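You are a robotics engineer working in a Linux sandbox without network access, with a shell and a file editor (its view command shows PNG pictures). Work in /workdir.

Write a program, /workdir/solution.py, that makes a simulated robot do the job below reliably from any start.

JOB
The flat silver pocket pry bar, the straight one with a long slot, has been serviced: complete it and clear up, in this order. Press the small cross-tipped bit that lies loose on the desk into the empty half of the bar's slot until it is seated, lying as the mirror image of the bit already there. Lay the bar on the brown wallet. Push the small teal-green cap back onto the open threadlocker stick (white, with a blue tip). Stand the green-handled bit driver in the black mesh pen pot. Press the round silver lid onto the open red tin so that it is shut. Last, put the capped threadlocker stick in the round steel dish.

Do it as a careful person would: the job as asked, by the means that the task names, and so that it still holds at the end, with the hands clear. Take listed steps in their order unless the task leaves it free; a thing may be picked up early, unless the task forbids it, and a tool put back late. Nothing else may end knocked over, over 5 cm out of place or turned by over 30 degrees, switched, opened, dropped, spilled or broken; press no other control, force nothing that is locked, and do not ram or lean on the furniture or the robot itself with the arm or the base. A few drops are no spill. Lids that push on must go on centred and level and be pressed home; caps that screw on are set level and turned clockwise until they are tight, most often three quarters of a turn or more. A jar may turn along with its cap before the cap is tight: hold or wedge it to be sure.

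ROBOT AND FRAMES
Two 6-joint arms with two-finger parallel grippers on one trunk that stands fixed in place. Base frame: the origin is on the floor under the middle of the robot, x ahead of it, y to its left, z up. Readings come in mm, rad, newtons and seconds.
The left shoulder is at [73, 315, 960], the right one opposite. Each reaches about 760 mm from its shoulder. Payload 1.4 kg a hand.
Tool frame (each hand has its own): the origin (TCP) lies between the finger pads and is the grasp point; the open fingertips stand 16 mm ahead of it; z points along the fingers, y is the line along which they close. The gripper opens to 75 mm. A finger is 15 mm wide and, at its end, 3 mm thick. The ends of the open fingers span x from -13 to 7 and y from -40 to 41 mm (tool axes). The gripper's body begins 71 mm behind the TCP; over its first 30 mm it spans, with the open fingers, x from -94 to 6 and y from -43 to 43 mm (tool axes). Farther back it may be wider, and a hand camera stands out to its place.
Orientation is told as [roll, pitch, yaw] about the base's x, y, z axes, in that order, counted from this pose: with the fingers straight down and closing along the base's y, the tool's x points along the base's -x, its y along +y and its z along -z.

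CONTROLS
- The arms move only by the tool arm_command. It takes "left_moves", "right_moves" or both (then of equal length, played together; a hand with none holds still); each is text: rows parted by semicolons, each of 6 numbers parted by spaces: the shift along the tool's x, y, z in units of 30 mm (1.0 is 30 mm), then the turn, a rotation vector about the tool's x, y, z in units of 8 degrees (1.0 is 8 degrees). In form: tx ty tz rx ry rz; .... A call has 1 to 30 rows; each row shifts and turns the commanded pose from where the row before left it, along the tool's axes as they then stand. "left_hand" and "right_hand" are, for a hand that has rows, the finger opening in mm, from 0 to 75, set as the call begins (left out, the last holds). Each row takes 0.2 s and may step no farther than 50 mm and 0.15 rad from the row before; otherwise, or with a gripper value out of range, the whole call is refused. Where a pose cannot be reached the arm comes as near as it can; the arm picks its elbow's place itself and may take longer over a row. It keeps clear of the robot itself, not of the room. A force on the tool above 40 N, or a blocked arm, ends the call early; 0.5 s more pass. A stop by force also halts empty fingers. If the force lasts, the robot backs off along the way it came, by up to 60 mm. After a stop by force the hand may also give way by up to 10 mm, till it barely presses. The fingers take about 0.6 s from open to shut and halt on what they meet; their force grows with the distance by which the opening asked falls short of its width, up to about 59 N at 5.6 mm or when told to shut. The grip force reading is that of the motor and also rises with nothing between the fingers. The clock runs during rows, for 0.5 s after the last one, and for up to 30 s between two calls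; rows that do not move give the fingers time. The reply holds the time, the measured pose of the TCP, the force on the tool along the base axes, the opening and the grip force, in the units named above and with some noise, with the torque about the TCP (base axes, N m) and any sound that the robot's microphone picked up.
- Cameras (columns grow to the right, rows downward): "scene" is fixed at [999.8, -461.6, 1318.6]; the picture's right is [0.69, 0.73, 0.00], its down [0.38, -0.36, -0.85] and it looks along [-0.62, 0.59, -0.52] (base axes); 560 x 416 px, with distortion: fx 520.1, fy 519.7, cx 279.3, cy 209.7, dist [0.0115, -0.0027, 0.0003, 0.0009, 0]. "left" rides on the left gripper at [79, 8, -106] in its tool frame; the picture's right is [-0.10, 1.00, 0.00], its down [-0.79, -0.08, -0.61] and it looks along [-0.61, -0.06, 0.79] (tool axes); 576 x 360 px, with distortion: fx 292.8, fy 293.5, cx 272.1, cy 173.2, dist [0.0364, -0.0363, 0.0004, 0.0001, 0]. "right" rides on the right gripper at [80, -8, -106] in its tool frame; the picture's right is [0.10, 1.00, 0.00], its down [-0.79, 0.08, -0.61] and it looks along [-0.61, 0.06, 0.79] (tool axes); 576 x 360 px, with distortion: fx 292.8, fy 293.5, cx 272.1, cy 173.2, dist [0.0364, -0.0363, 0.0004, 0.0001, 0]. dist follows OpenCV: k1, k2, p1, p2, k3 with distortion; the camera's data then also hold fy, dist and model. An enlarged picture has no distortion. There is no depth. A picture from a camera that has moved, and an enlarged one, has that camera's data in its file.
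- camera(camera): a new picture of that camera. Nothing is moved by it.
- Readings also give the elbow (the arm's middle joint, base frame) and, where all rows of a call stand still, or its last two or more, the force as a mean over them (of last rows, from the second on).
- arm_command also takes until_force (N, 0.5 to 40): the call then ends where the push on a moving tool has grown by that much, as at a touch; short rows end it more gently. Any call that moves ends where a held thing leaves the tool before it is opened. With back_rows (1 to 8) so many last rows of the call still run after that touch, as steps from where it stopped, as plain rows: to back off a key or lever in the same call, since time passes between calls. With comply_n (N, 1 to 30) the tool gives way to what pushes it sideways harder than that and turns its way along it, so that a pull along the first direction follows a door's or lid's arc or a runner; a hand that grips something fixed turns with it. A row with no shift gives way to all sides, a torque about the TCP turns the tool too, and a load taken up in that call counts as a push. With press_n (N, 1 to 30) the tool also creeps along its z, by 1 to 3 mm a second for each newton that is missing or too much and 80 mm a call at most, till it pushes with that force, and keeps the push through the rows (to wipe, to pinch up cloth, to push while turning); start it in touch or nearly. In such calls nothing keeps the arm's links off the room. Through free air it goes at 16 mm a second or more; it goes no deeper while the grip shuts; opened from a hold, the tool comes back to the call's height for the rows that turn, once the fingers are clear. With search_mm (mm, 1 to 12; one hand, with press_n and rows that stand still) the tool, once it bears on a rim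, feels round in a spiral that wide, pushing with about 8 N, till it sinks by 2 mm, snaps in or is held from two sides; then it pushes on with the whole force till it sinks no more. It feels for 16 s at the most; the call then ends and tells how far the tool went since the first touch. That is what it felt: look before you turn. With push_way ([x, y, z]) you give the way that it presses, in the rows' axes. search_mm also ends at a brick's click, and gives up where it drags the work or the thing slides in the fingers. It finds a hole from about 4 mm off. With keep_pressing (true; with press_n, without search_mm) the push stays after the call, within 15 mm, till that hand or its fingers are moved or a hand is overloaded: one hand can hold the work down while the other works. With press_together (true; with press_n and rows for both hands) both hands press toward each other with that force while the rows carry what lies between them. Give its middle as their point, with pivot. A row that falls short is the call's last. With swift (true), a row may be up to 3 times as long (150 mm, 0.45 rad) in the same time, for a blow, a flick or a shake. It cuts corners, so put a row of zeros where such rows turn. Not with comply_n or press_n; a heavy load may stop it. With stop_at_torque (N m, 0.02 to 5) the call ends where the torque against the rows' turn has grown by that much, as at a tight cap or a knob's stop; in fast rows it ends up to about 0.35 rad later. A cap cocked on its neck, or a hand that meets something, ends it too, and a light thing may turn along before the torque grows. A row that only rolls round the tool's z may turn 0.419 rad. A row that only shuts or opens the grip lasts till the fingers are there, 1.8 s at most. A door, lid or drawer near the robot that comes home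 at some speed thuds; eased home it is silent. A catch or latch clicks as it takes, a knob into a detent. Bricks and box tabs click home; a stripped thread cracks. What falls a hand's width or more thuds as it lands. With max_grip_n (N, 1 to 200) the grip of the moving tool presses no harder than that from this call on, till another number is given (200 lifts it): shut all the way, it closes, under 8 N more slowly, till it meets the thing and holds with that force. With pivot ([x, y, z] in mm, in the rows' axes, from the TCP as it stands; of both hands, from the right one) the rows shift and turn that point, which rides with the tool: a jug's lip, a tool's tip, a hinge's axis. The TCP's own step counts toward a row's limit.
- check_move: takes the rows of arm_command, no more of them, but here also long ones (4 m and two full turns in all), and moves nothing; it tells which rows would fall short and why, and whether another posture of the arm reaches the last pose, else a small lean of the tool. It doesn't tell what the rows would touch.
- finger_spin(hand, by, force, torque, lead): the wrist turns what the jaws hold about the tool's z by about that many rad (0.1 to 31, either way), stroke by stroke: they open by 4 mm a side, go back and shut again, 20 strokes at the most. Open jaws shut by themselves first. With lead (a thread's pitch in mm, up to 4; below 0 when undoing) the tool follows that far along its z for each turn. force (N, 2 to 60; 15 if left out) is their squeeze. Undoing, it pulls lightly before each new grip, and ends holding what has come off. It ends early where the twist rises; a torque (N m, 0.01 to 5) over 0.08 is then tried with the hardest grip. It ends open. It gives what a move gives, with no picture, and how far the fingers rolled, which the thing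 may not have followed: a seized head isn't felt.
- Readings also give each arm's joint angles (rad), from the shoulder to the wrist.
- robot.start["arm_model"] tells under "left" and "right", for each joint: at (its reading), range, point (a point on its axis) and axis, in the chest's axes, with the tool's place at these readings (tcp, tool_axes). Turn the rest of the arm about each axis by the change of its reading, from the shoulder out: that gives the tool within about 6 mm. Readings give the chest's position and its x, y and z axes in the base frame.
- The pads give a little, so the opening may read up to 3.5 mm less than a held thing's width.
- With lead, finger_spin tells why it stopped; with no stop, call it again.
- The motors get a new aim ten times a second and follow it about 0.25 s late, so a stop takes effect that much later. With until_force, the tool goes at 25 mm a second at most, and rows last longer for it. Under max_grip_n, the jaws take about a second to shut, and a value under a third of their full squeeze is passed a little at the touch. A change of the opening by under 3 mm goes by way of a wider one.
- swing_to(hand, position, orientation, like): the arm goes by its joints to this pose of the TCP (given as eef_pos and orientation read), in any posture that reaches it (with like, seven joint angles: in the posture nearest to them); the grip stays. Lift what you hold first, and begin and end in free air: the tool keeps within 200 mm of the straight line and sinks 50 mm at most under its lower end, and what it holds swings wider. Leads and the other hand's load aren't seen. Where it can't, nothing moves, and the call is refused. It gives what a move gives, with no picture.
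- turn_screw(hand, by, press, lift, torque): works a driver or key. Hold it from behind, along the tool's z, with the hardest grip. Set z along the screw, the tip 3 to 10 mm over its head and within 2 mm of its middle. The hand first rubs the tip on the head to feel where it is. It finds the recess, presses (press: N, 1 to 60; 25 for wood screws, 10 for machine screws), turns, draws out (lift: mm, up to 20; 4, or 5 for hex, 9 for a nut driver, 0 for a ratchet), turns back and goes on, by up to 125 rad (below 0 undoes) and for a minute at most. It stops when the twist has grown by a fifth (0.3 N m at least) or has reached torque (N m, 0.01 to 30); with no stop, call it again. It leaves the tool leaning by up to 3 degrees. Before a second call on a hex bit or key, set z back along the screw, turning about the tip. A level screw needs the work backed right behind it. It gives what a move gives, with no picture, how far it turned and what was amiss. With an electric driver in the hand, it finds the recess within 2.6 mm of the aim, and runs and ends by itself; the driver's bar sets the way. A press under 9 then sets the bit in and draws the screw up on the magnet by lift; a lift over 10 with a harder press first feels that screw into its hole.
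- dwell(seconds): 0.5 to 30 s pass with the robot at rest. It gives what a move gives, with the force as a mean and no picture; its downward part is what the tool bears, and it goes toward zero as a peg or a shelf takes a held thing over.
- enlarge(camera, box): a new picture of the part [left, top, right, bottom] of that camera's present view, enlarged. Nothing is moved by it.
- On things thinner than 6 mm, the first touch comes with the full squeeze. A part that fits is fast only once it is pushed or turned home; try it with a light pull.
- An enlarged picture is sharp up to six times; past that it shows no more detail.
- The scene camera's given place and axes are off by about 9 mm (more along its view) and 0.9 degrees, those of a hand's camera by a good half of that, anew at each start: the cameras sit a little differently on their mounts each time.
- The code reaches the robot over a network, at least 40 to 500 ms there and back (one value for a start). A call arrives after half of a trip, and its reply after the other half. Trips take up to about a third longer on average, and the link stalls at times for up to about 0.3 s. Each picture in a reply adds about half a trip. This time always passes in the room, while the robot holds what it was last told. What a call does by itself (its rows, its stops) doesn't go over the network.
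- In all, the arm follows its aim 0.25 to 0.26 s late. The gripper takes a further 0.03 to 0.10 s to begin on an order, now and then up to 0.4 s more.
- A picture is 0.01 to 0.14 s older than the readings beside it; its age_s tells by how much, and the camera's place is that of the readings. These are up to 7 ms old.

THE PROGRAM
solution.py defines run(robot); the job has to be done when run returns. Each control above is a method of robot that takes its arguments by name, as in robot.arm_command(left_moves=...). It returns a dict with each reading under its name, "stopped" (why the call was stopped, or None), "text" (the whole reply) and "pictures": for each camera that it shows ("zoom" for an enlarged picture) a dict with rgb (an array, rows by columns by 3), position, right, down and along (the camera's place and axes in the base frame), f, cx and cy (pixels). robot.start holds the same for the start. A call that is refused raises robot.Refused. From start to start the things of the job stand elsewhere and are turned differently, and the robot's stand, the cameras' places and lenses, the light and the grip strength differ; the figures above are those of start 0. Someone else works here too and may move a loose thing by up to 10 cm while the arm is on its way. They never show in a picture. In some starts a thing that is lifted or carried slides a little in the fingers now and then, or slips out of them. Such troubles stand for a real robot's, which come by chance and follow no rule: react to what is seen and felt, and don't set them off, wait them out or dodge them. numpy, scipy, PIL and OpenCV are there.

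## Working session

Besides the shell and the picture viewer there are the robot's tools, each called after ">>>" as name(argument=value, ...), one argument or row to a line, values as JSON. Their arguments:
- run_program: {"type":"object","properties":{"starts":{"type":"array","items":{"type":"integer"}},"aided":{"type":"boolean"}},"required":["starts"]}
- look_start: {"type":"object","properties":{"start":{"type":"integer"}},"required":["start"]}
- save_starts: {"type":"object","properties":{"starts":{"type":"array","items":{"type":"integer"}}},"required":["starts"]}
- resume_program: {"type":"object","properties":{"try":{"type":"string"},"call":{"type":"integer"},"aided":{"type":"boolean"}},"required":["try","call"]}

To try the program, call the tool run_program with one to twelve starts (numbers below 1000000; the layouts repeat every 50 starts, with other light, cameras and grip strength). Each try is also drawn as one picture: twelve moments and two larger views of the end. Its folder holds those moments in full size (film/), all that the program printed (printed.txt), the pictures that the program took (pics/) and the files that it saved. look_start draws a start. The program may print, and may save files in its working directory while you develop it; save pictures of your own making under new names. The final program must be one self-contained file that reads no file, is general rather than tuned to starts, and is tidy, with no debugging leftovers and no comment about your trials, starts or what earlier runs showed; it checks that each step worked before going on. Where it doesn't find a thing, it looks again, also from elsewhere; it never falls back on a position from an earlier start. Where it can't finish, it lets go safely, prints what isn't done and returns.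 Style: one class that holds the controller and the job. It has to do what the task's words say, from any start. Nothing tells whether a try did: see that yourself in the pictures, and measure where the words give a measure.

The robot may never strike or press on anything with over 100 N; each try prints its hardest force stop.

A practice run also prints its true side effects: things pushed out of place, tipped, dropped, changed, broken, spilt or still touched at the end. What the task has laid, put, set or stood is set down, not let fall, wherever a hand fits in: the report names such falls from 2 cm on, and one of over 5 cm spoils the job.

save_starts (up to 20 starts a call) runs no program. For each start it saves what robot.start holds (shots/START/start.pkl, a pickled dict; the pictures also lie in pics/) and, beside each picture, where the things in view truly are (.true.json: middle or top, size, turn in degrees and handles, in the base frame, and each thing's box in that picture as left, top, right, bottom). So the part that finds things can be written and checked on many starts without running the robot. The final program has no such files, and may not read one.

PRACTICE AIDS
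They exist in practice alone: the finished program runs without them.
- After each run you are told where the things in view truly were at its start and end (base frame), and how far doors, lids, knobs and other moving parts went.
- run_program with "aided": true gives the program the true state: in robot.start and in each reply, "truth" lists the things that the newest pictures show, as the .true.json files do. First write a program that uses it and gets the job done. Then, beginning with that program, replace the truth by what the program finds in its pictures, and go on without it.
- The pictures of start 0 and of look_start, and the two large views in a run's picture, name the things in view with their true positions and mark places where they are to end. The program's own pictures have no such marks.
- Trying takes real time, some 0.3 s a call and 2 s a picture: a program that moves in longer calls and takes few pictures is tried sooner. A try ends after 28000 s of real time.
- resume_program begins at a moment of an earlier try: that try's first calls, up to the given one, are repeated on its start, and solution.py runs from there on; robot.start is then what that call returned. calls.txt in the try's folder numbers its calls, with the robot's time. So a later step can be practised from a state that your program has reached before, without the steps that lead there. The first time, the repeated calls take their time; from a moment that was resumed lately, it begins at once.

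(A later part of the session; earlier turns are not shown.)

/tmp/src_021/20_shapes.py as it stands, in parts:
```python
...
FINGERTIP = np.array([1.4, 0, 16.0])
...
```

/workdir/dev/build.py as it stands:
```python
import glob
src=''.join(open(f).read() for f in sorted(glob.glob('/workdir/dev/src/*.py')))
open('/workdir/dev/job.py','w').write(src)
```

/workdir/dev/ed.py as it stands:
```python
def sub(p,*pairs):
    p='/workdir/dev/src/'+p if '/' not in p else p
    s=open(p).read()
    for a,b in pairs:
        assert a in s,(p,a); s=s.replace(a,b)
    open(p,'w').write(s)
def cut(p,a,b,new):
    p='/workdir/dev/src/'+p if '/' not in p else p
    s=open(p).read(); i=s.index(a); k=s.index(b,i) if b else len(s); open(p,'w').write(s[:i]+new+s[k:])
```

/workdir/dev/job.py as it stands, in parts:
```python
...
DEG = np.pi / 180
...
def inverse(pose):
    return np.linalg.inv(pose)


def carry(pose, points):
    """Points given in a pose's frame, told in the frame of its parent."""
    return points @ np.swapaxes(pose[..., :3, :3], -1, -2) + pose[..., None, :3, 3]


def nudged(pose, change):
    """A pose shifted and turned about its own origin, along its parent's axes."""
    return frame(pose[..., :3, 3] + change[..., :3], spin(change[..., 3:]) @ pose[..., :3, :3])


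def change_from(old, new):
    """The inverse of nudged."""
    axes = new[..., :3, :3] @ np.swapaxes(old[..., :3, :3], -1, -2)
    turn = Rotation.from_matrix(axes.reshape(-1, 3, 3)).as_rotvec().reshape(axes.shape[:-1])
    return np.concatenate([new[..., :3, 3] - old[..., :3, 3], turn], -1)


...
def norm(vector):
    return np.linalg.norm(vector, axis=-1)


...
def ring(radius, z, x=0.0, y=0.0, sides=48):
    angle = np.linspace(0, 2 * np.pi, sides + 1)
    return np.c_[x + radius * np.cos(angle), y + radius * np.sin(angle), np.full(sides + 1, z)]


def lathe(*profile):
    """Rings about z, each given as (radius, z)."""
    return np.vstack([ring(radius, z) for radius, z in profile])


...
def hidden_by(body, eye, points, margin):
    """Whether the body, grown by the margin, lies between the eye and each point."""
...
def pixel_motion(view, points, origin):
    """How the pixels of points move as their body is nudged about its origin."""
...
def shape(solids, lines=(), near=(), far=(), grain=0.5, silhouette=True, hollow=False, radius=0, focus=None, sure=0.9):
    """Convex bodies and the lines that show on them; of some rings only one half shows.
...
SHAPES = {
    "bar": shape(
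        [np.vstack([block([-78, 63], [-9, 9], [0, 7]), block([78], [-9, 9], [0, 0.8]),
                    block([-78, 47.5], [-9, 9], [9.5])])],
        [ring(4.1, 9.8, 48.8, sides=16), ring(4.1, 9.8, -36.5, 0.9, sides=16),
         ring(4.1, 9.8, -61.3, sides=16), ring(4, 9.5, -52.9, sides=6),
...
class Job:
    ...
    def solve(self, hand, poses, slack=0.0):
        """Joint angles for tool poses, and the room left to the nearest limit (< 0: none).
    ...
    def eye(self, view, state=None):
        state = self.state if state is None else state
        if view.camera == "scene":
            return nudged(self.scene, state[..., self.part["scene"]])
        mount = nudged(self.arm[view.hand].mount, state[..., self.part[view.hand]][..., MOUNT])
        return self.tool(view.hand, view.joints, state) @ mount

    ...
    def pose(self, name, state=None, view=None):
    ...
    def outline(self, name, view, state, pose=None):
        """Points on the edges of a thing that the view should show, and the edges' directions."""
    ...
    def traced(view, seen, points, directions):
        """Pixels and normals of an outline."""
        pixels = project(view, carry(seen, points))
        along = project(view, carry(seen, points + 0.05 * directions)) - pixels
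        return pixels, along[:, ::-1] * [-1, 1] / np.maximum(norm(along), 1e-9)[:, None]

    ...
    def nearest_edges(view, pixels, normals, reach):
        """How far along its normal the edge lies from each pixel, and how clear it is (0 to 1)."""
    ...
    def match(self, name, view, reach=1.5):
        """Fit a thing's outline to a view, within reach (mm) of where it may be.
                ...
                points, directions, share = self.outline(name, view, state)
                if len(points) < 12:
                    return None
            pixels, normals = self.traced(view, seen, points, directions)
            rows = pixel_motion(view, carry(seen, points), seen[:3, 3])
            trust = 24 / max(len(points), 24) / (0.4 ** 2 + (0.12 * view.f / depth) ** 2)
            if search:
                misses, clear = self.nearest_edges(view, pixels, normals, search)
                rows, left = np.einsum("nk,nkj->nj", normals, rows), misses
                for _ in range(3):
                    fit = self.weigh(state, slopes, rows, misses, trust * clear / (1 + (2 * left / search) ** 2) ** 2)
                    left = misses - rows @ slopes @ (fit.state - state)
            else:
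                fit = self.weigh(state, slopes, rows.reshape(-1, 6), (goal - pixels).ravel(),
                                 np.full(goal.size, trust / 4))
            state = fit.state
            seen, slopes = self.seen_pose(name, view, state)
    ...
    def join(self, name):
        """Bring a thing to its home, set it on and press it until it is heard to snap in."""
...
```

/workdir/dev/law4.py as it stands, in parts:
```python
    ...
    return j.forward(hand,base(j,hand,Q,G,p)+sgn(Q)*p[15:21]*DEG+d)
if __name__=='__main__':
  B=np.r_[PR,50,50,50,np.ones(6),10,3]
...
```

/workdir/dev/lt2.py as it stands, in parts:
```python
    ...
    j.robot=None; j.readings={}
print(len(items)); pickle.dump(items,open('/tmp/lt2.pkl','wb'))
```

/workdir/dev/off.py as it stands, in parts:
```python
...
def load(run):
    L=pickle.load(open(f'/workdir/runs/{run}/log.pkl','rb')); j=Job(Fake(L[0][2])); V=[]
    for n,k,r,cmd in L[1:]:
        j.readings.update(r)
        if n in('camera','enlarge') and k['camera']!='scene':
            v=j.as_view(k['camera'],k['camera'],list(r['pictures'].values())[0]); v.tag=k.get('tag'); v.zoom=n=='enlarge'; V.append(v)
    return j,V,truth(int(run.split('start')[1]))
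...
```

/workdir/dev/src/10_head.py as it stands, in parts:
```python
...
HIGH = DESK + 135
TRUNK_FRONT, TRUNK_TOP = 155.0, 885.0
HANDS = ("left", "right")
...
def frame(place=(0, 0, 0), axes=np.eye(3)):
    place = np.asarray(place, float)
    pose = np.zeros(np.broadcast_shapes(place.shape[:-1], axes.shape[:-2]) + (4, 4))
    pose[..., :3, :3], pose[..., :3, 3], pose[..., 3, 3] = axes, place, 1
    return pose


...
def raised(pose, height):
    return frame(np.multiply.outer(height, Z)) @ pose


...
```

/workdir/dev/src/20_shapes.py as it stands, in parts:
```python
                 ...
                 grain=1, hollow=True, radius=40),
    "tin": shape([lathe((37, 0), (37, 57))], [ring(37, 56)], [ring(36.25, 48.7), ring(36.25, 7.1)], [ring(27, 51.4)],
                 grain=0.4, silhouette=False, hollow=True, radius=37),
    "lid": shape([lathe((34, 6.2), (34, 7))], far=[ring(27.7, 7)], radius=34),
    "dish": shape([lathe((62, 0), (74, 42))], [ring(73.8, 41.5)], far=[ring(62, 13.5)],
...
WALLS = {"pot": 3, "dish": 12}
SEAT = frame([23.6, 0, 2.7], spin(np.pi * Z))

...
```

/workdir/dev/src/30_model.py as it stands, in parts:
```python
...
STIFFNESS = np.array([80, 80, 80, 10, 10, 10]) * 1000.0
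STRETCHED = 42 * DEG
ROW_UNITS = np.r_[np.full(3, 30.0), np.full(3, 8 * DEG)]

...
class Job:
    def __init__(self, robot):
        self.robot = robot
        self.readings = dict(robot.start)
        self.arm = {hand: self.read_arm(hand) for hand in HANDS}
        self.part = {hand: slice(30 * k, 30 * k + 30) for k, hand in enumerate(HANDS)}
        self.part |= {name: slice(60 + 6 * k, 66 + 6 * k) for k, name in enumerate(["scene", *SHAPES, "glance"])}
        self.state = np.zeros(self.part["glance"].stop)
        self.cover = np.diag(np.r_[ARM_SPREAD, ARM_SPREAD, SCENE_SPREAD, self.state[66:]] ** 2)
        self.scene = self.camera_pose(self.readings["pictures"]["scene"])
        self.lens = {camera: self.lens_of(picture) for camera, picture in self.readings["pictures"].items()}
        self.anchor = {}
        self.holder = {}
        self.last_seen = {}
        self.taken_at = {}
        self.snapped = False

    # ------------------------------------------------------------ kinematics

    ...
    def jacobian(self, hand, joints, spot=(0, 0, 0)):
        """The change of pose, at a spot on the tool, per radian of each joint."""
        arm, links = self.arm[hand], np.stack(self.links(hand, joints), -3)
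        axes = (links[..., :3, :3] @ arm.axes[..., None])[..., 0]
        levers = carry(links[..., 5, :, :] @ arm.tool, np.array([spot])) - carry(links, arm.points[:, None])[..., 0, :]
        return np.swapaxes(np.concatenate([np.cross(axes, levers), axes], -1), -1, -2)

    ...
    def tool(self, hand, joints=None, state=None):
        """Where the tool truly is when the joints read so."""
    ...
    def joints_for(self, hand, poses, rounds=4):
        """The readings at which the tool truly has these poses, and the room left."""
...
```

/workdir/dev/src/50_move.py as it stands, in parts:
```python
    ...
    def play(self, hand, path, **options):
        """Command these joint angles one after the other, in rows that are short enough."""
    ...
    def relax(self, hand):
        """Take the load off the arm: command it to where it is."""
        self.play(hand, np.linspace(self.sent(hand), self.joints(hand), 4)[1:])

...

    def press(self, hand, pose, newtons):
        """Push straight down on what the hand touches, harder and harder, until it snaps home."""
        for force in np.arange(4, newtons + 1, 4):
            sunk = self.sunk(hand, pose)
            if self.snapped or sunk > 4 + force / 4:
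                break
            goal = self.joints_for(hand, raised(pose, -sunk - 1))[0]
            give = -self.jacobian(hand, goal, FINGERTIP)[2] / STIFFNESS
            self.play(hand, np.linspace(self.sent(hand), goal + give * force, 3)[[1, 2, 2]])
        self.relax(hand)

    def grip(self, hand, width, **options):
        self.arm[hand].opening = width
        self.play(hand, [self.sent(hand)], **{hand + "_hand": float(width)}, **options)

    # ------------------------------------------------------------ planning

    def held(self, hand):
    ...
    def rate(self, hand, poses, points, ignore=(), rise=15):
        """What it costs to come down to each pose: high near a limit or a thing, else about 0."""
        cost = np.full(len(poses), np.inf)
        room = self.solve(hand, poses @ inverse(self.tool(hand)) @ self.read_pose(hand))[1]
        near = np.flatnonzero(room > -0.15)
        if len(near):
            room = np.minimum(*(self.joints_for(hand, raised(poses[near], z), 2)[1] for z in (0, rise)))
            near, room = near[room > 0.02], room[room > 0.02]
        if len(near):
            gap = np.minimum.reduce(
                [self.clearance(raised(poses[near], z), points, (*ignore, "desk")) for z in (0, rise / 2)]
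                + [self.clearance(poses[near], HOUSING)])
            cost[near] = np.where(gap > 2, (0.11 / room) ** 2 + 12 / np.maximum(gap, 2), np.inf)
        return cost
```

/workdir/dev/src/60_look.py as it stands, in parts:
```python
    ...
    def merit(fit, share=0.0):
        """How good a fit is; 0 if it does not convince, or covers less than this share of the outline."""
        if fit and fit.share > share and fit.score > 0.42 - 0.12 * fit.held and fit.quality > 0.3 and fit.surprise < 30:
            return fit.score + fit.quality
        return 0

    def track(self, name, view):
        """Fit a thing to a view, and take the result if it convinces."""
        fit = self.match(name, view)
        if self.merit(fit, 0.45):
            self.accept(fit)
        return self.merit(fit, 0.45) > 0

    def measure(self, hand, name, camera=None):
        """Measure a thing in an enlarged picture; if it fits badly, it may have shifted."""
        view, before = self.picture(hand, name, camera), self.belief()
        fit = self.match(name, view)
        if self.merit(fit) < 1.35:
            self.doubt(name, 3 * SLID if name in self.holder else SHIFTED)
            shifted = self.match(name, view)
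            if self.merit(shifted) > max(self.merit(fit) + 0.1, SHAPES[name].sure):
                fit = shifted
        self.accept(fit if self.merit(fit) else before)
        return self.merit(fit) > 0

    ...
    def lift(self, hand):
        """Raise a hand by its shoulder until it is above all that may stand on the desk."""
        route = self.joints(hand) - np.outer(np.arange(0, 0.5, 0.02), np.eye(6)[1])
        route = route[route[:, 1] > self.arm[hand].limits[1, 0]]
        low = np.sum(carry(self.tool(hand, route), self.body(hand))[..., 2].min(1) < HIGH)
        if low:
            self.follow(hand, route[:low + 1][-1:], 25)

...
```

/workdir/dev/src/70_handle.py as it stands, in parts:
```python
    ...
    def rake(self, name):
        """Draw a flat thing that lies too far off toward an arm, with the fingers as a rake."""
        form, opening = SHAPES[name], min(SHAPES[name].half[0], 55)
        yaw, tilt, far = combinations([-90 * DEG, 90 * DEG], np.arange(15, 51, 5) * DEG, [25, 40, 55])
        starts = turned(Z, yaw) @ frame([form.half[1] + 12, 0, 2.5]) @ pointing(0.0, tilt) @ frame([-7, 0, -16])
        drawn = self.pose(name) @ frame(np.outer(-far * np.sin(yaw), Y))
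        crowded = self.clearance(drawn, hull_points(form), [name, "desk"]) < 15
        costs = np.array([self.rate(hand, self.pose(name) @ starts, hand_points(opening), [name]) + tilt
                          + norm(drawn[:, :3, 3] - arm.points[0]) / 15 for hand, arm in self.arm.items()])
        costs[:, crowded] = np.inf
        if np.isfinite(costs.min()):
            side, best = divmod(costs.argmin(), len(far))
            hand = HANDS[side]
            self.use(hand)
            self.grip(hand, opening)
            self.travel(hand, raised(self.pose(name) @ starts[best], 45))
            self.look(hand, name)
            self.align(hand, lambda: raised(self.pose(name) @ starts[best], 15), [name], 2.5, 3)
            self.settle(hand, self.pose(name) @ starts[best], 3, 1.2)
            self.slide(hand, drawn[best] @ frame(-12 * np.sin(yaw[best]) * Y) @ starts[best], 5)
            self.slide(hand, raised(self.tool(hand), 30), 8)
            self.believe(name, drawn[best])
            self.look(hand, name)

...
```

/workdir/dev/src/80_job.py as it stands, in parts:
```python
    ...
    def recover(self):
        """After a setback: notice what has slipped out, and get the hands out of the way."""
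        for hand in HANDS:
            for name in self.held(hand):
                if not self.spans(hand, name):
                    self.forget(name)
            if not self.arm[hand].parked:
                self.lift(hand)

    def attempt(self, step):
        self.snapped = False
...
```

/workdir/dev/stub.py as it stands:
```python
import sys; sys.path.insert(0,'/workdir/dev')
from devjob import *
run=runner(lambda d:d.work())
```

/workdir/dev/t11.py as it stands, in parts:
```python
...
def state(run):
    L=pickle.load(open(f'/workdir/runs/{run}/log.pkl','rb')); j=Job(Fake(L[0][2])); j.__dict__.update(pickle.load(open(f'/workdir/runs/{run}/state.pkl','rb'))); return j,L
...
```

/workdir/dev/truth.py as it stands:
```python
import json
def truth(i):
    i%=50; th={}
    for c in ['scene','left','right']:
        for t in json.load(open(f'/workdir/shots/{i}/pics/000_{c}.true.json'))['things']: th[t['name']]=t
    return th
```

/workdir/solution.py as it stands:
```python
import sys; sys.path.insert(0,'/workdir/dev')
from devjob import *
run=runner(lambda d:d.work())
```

```bash
cd /workdir/dev; cat > lt3.py <<'E'
from off import *
items=pickle.load(open('/tmp/lt2.pkl','rb'))
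# rings: name, body, r, z
RINGS=[['lid top','lid',34,7],['lid under','lid',34,6.2],['lid inner','lid',27.7,7],
       ['tin top','tin',37,56],['label top','tin',36.25,48.7],['label foot','tin',36.25,7.1],['tin mouth','tin',27,51.4]]
def setshapes():
    R={r[0]:r[2:] for r in RINGS}
    SHAPES['lid']=shape([lathe(R['lid under'],R['lid top'])],far=[ring(*R['lid inner'])],radius=34)
    SHAPES['tin']=shape([lathe((37,0),(37,57))],[ring(*R['tin top'])],[ring(*R['label top']),ring(*R['label foot'])],[ring(*R['tin mouth'])],grain=.4,silhouette=False,hollow=True,radius=37)
def run(free,relprior,rounds=5,verbose=True):
    st=[]
    for run_,k,j,V,tin,lid,tilt in items:
        v=V[0]; st.append([inverse(j.eye(v))@j.pose('tin'),change_from(inverse(tin)@lid,inverse(j.pose('tin'))@j.pose('lid'))])
    for it in range(rounds):
        setshapes(); NP=2*len(RINGS); S=np.zeros((NP,NP)); g=np.zeros(NP); blocks=[]; q=[]
        rc=[2.5,2,1.5,1.5,1.5,1.5,1.5,1.5][it]
        for (run_,k,j,V,tin,lid,tilt),s in zip(items,st):
            A=[];b=[]; eye=j.eye(V[0]); rel=nudged(inverse(tin)@lid,s[1])
            j.anchor={'tin':eye@s[0],'lid':eye@s[0]@rel}; j.state[j.part['tin']]=0; j.state[j.part['lid']]=0
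            for v,name in((V[0],'lid'),(V[-1],'tin')):
                p,d,_=j.outline(name,v,j.state)
                if name=='tin' and len(p):
                    back=inverse(j.pose('lid')); keep=~hidden_by(SHAPES['lid'].solids[0],(back@eye)[:3,3],carry(back@j.pose('tin'),p),1.0); p,d=p[keep],d[keep]
                seen=s[0]@rel if name=='lid' else s[0]
                px,n=j.traced(v,seen,p,d); m,cl=j.nearest_edges(v,px,n,rc)
                rows=np.einsum('nk,nkj->nj',n,pixel_motion(v,carry(seen,p),s[0][:3,3]))
                a=np.zeros((len(p),NP+12)); a[:,NP:NP+6]=rows
                if name=='lid':
                    a[:,NP+6:]=np.einsum('nk,nkj->nj',n,pixel_motion(v,carry(seen,p),seen[:3,3]))@np.kron(np.eye(2),s[0][:3,:3])
                ids=[i for i,r in enumerate(RINGS) if r[1]==name]
                rid=np.array(ids)[np.argmin([np.hypot(norm(p[:,:2])-RINGS[i][2],p[:,2]-RINGS[i][3]) for i in ids],0)]
                loc=rows[:,:3]@seen[:3,:3]; a[np.arange(len(p)),2*rid]=(loc[:,:2]*p[:,:2]).sum(1)/norm(p[:,:2]); a[np.arange(len(p)),2*rid+1]=loc[:,2]
                w=np.sqrt(cl/(1+(m/(0.6*rc))**2)**2)/0.7*np.sqrt(40/max(len(p),40))
                A.append(a*w[:,None]); b.append(m*w); q.append(np.mean(cl*(abs(m)<0.7)))
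            pr=np.r_[relprior,relprior,relprior,(0.6+tilt)*DEG,(0.6+tilt)*DEG,1e-3]
            a=np.zeros((7,NP+12)); a[:6,NP+6:]=np.diag(1/pr); a[6,NP+3:NP+6]=1e3*s[0][:3,2]; A.append(a); b.append(np.r_[-s[1]/pr,0])
            A=np.vstack(A); b=np.concatenate(b); H=A.T@A; h=A.T@b; Hi=np.linalg.inv(H[NP:,NP:]+1e-6*np.eye(12))
            S+=H[:NP,:NP]-H[:NP,NP:]@Hi@H[NP:,:NP]; g+=h[:NP]-H[:NP,NP:]@Hi@h[NP:]; blocks.append((Hi,H[NP:,:NP],h[NP:]))
        B=np.array([[1.0 if (RINGS[i//2][0],'rz'[i%2]) in grp else 0 for grp in free] for i in range(NP)]).reshape(NP,len(free))
        x=B@np.linalg.solve(B.T@S@B+np.eye(len(free)),B.T@g) if free else np.zeros(NP)
        for i,r in enumerate(RINGS): r[2]+=x[2*i]; r[3]+=x[2*i+1]
        for s,(Hi,C,h) in zip(st,blocks):
            y=Hi@(h-C@x); s[0]=nudged(s[0],y[:6]); s[1]=s[1]+y[6:]
    E=[]
    for (run_,k,j,V,tin,lid,tilt),s in zip(items,st):
        c=inverse(s[0])[:3,3]; u=-c[:2]/norm(c[:2]); E.append([s[1][:2]@u,np.cross(np.r_[u,0],s[1][:3])[2],s[1][2],(s[1][3:5]@[-u[1],u[0]])/DEG])
    E=np.array(E); print('q lid %.2f tin %.2f'%(np.mean(q[::2]),np.mean(q[1::2])),'err away,side,up,pitch',E.mean(0),E.std(0))
    if free: print([(r[0],round(r[2],2),round(r[3],2)) for r in RINGS])
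    if verbose:
        for r in sorted({i[0] for i in items}): m=np.array([i[0]==r for i in items]); print(' ',r,m.sum(),E[m].mean(0))
if __name__=='__main__':
    run([],5)
    F=[[('lid inner','r')],[('lid under','z')],[('tin top','r')],[('tin top','z')],[('label top','r'),('label foot','r')],[('label top','z')],[('label foot','z')],[('tin mouth','r')],[('tin mouth','z')]]
    run(F,0.35,7,False); run([],5)
E
time python lt3.py
```

```text
q lid 0.67 tin 0.50 err away,side,up,pitch [-1.06 -0.15  0.88  0.61] [0.86 0.4  1.59 0.78]
  015_start5 6 [-1.05 -0.19  1.9  -0.42]
  017_start12 7 [-0.67 -0.19  3.48  1.41]
  018_start0 6 [-0.91 -0.32  0.29  1.05]
  018_start12 14 [-1.37 -0.05  1.22  0.67]
  018_start8 8 [-0.73 -0.63  0.59  0.64]
  020_start0 6 [-0.74 -0.25  0.93  0.76]
  020_start14 5 [-1.42  0.11 -0.68  0.01]
  021_start0 4 [-1.08 -0.23  1.08  0.12]
  021_start8 7 [-0.75  0.04  0.17  1.32]
  026_start0 3 [-1.51 -0.34  0.26  0.07]
  026_start1 10 [-1.31  0.15 -0.07  0.39]
q lid 0.76 tin 0.51 err away,side,up,pitch [ 0.03 -0.1  -0.    0.25] [0.66 0.29 0.36 1.2 ]
[('lid top', np.float64(34.0), np.float64(7.0)), ('lid under', np.float64(34.0), np.float64(6.85)), ('lid inner', np.float64(27.95), np.float64(7.0)), ('tin top', np.float64(36.6), np.float64(57.31)), ('label top', np.float64(35.9), np.float64(49.73)), ('label foot', np.float64(35.9), np.float64(9.1)), ('tin mouth', np.float64(26.87), np.float64(52.19))]
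q lid 0.77 tin 0.55 err away,side,up,pitch [-0.12 -0.15  0.41  0.22] [0.72 0.37 1.25 1.21]
  015_start5 6 [-0.13 -0.32  0.68 -0.96]
  017_start12 7 [ 0.21 -0.26  2.49  0.92]
  018_start0 6 [ 0.01 -0.26 -0.02  0.63]
  018_start12 14 [-0.2  -0.02  0.55  0.72]
  018_start8 8 [ 0.11 -0.5   0.23  0.07]
  020_start0 6 [ 0.1  -0.39  0.53  0.26]
  020_start14 5 [-0.81  0.14 -0.17 -0.35]
  021_start0 4 [ 0.02 -0.22  0.56 -0.11]
  021_start8 7 [ 0.26  0.1  -0.45  0.76]
  026_start0 3 [-0.36 -0.29 -0.61 -0.45]
  026_start1 10 [-0.49  0.07  0.08 -0.14]
real	0m21.726s
user	0m21.384s
sys	0m0.552s
```

```bash
cd /workdir; ls runs/026_start1; grep -h -o 'stopped in row[^;]*' runs/*/out.txt | sed -E 's/row [0-9]+//; s/[0-9.]+ N/X N/; s/left|right/H/g' | cut -c1-110 | sort | uniq -c | sort -rn | head; python - <<'E'
import pickle,glob,sys,numpy as np
for f in sorted(glob.glob('runs/0[12]*/log.pkl')):
    try: txt=open(f.replace('log.pkl','out.txt')).read()
    except: continue
    if 'TAKE' not in txt: continue
    L=pickle.load(open(f,'rb')); takes=[(int(l.split()[0]),' '.join(l.split('TAKE ')[1].split(' width')[:1])) for l in txt.split('\n') if 'TAKE' in l]
    s=[]
    for k,e in enumerate(L):
        if e and e[2].get('stopped') and ('slip' in e[2]['stopped'] or 'left the' in e[2]['stopped'] or 'no longer' in e[2]['stopped']):
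            t=[x for x in takes if x[0]<=k][-1]; h='left' if 'left_moves' in e[1] else 'right'
            z0=L[t[0]][2][h+'_eef_pos']; s.append((t[1],k-t[0],np.subtract(e[2][h+'_eef_pos'],z0).round().tolist(),round(e[2]['clock']-L[t[0]][2]['clock'],1)))
    print(f.split('/')[1],len(takes),s)
E
```

```text
__pycache__
calls.txt
ck_cap_stick.pkl
ck_lay_bar.pkl
ck_put_stick.pkl
ck_seat_bit.pkl
ck_shut_tin.pkl
ck_stand_driver.pkl
film
film.png
job_used.py
log.pkl
out.txt
ov
pics
printed.txt
solution.py
state.pkl
      9 stopped in  (H hand): the force on the tool passed its limit at X N (the readings are from after the stop)
      5 stopped in  (H hand): the held thing H the tool
      3 stopped in  (H hand): the arm was blocked (hand on something outside)
      2 stopped in  (H hand): the arm was blocked
014_start3 4 []
014_start5 4 []
015_start5 6 []
017_start0 1 []
017_start12 8 [('driver', 2, [26.0, 7.0, 130.0], 4.0)]
017_start14 2 []
017_start6 3 []
017_start8 2 []
018_start0 5 []
018_start12 9 [('driver', 2, [45.0, 20.0, 35.0], 4.5)]
018_start14 4 [('driver', 2, [-17.0, -11.0, 18.0], 5.1)]
018_start6 2 []
018_start8 9 [('lid', 1, [2.0, -0.0, 16.0], 2.6)]
020_start0 5 []
020_start14 7 []
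020_start2 7 []
020_start6 6 []
021_start0 7 []
021_start2 1 []
021_start6 3 []
021_start8 6 []
022_start2 1 []
022_start6 1 []
023_start0 1 []
023_start12 1 []
023_start8 1 [('lid', 38, [172.0, 562.0, 158.0], 108.2)]
026_start0 7 []
026_start1 9 []
026_start6 4 []
```

```bash
cd /workdir/dev; rm -rf /tmp/src_028; cp -r src /tmp/src_028; python - <<'E'
from ed import *
sub('10_head.py',("TRUNK_FRONT, TRUNK_TOP = 155.0, 885.0","TRUNK_FRONT, TRUNK_TOP = 180.0, 885.0"))
sub('20_shapes.py',
 ("""    "tin": shape([lathe((37, 0), (37, 57))], [ring(37, 56)], [ring(36.25, 48.7), ring(36.25, 7.1)], [ring(27, 51.4)],
                 grain=0.4, silhouette=False, hollow=True, radius=37),
    "lid": shape([lathe((34, 6.2), (34, 7))], far=[ring(27.7, 7)], radius=34),""",
  """    "tin": shape([lathe((37, 0), (37, 57))], [ring(36.6, 57.3)], [ring(35.9, 49.7), ring(35.9, 9.1)],
                 [ring(26.9, 52.2)], grain=0.4, silhouette=False, hollow=True, radius=37),
    "lid": shape([lathe((34, 6.8), (34, 7))], far=[ring(27.95, 7)], grain=0.4, radius=34),"""),
 ("SEAT = frame([23.6, 0, 2.7]","SEAT = frame([22.9, 0, 2.7]"))
sub('30_model.py',("""        self.snapped = False

""","""        self.mishaps = []
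        self.snapped = False

"""),
("STRETCHED = 42 * DEG","STRETCHED = 42 * DEG\nLASTING_LEAD, BRIEF_LEAD = 90.0, 200.0"))
cut('50_move.py','    def press(','    def grip(','''    def press(self, hand, pose, newtons):
        """Push straight down on what the hand touches, harder and harder, until it snaps home.

        The soft arm presses by how far its command leads it; a long lead is only taken for a moment.
        """
        for force in np.arange(4, newtons + 1, 4):
            sunk = self.sunk(hand, pose)
            if self.snapped or sunk > 4 + force / 4:
                break
            goal = self.joints_for(hand, raised(pose, -sunk - 1))[0]
            slopes = self.jacobian(hand, goal, FINGERTIP)[:3]
            give = -slopes[2] / STIFFNESS
            forces = np.minimum(force, np.array([BRIEF_LEAD, BRIEF_LEAD, LASTING_LEAD]) / norm(slopes @ give))
            self.play(hand, goal + np.outer(forces, give))
        self.relax(hand)

''')
sub('50_move.py',("""        return cost
""","""        for failed in (pose for either, pose in self.mishaps if either == hand):
            cost += 2 * np.exp(-norm(change_from(failed, poses) / np.repeat([200, 0.7], 3)) ** 2)
        return cost
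"""),
('''"""What it costs to come down to each pose: high near a limit or a thing, else about 0."""''',
 '''"""What it costs to come down to each pose: high near a limit, a thing or a mishap, else about 0."""'''))
sub('60_look.py',("""        fit = self.match(name, view)
        if self.merit(fit) < 1.35:
""","""        fit = self.match(name, view)
        if fit is None and camera is None and name not in self.holder:
            return self.measure(hand, name, "scene")
        if self.merit(fit) < 1.35:
"""),
('''"""Measure a thing in an enlarged picture; if it fits badly, it may have shifted."""''',
 '''"""Measure a thing in an enlarged picture; if it fits badly, it may have shifted.

        What the hand's camera cannot see is left to the scene camera.
        """'''))
sub('70_handle.py',("[25, 40, 55])","[25, 40, 55, 70])"),('[name, "desk"]) < 15','[name, "desk"]) < 6'))
sub('80_job.py',("""            if not self.arm[hand].parked:
                self.lift(hand)
""","""            if not self.arm[hand].parked:
                self.mishaps.append((hand, self.tool(hand)))
                self.lift(hand)
"""),("""        self.snapped = False
        for _ in range(7):""","""        self.snapped, self.mishaps = False, []
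        for _ in range(8):"""))
E
python build.py; python t8.py 2 6 7 22 34 1 2>&1 | tail
```

```text
2 bit:l 17 VIA bar[-70.  -5.]45(14s) then l 15 True bar:l 15 cap:l 21 dri:l 15 VIA driver[  43. -112.]0(5s) lid:l 5 cap:r 40 22.1s
6 bit:l 8 VIA bar[-70.  -6.]0(14s) then l 0 True bar:l 0 dri:l 20 VIA driver[13. 27.]-45(4s) lid:l 0 cap:r 25 21.2s
7 bit:l 26 VIA bar[-70.  -6.]45(19s) then l 15 True bar:l 20 cap:r 0 dri:r 20 VIA driver[29. -7.]90(7s) lid:l 0 cap:r 40 30.7s
22 bit:l 5 bar:l 31 cap:r 30 dri:r 0 lid:l 5 cap:r 35 5.7s
34 bit:l 25 bar:l 30 cap:r 54 dri:r 10 lid:l 20 cap:l 55 22.6s
1 bit:l 0 bar:l 20 cap:r 21 dri:r 18 lid:l 15 cap:r 70 27.9s
```

```bash
cd /workdir; cp dev/stub.py solution.py; (nohup top -b -d 60 -n 120 -w 150 > /tmp/top.log 2>&1 &)
```

```text
(no output)
```

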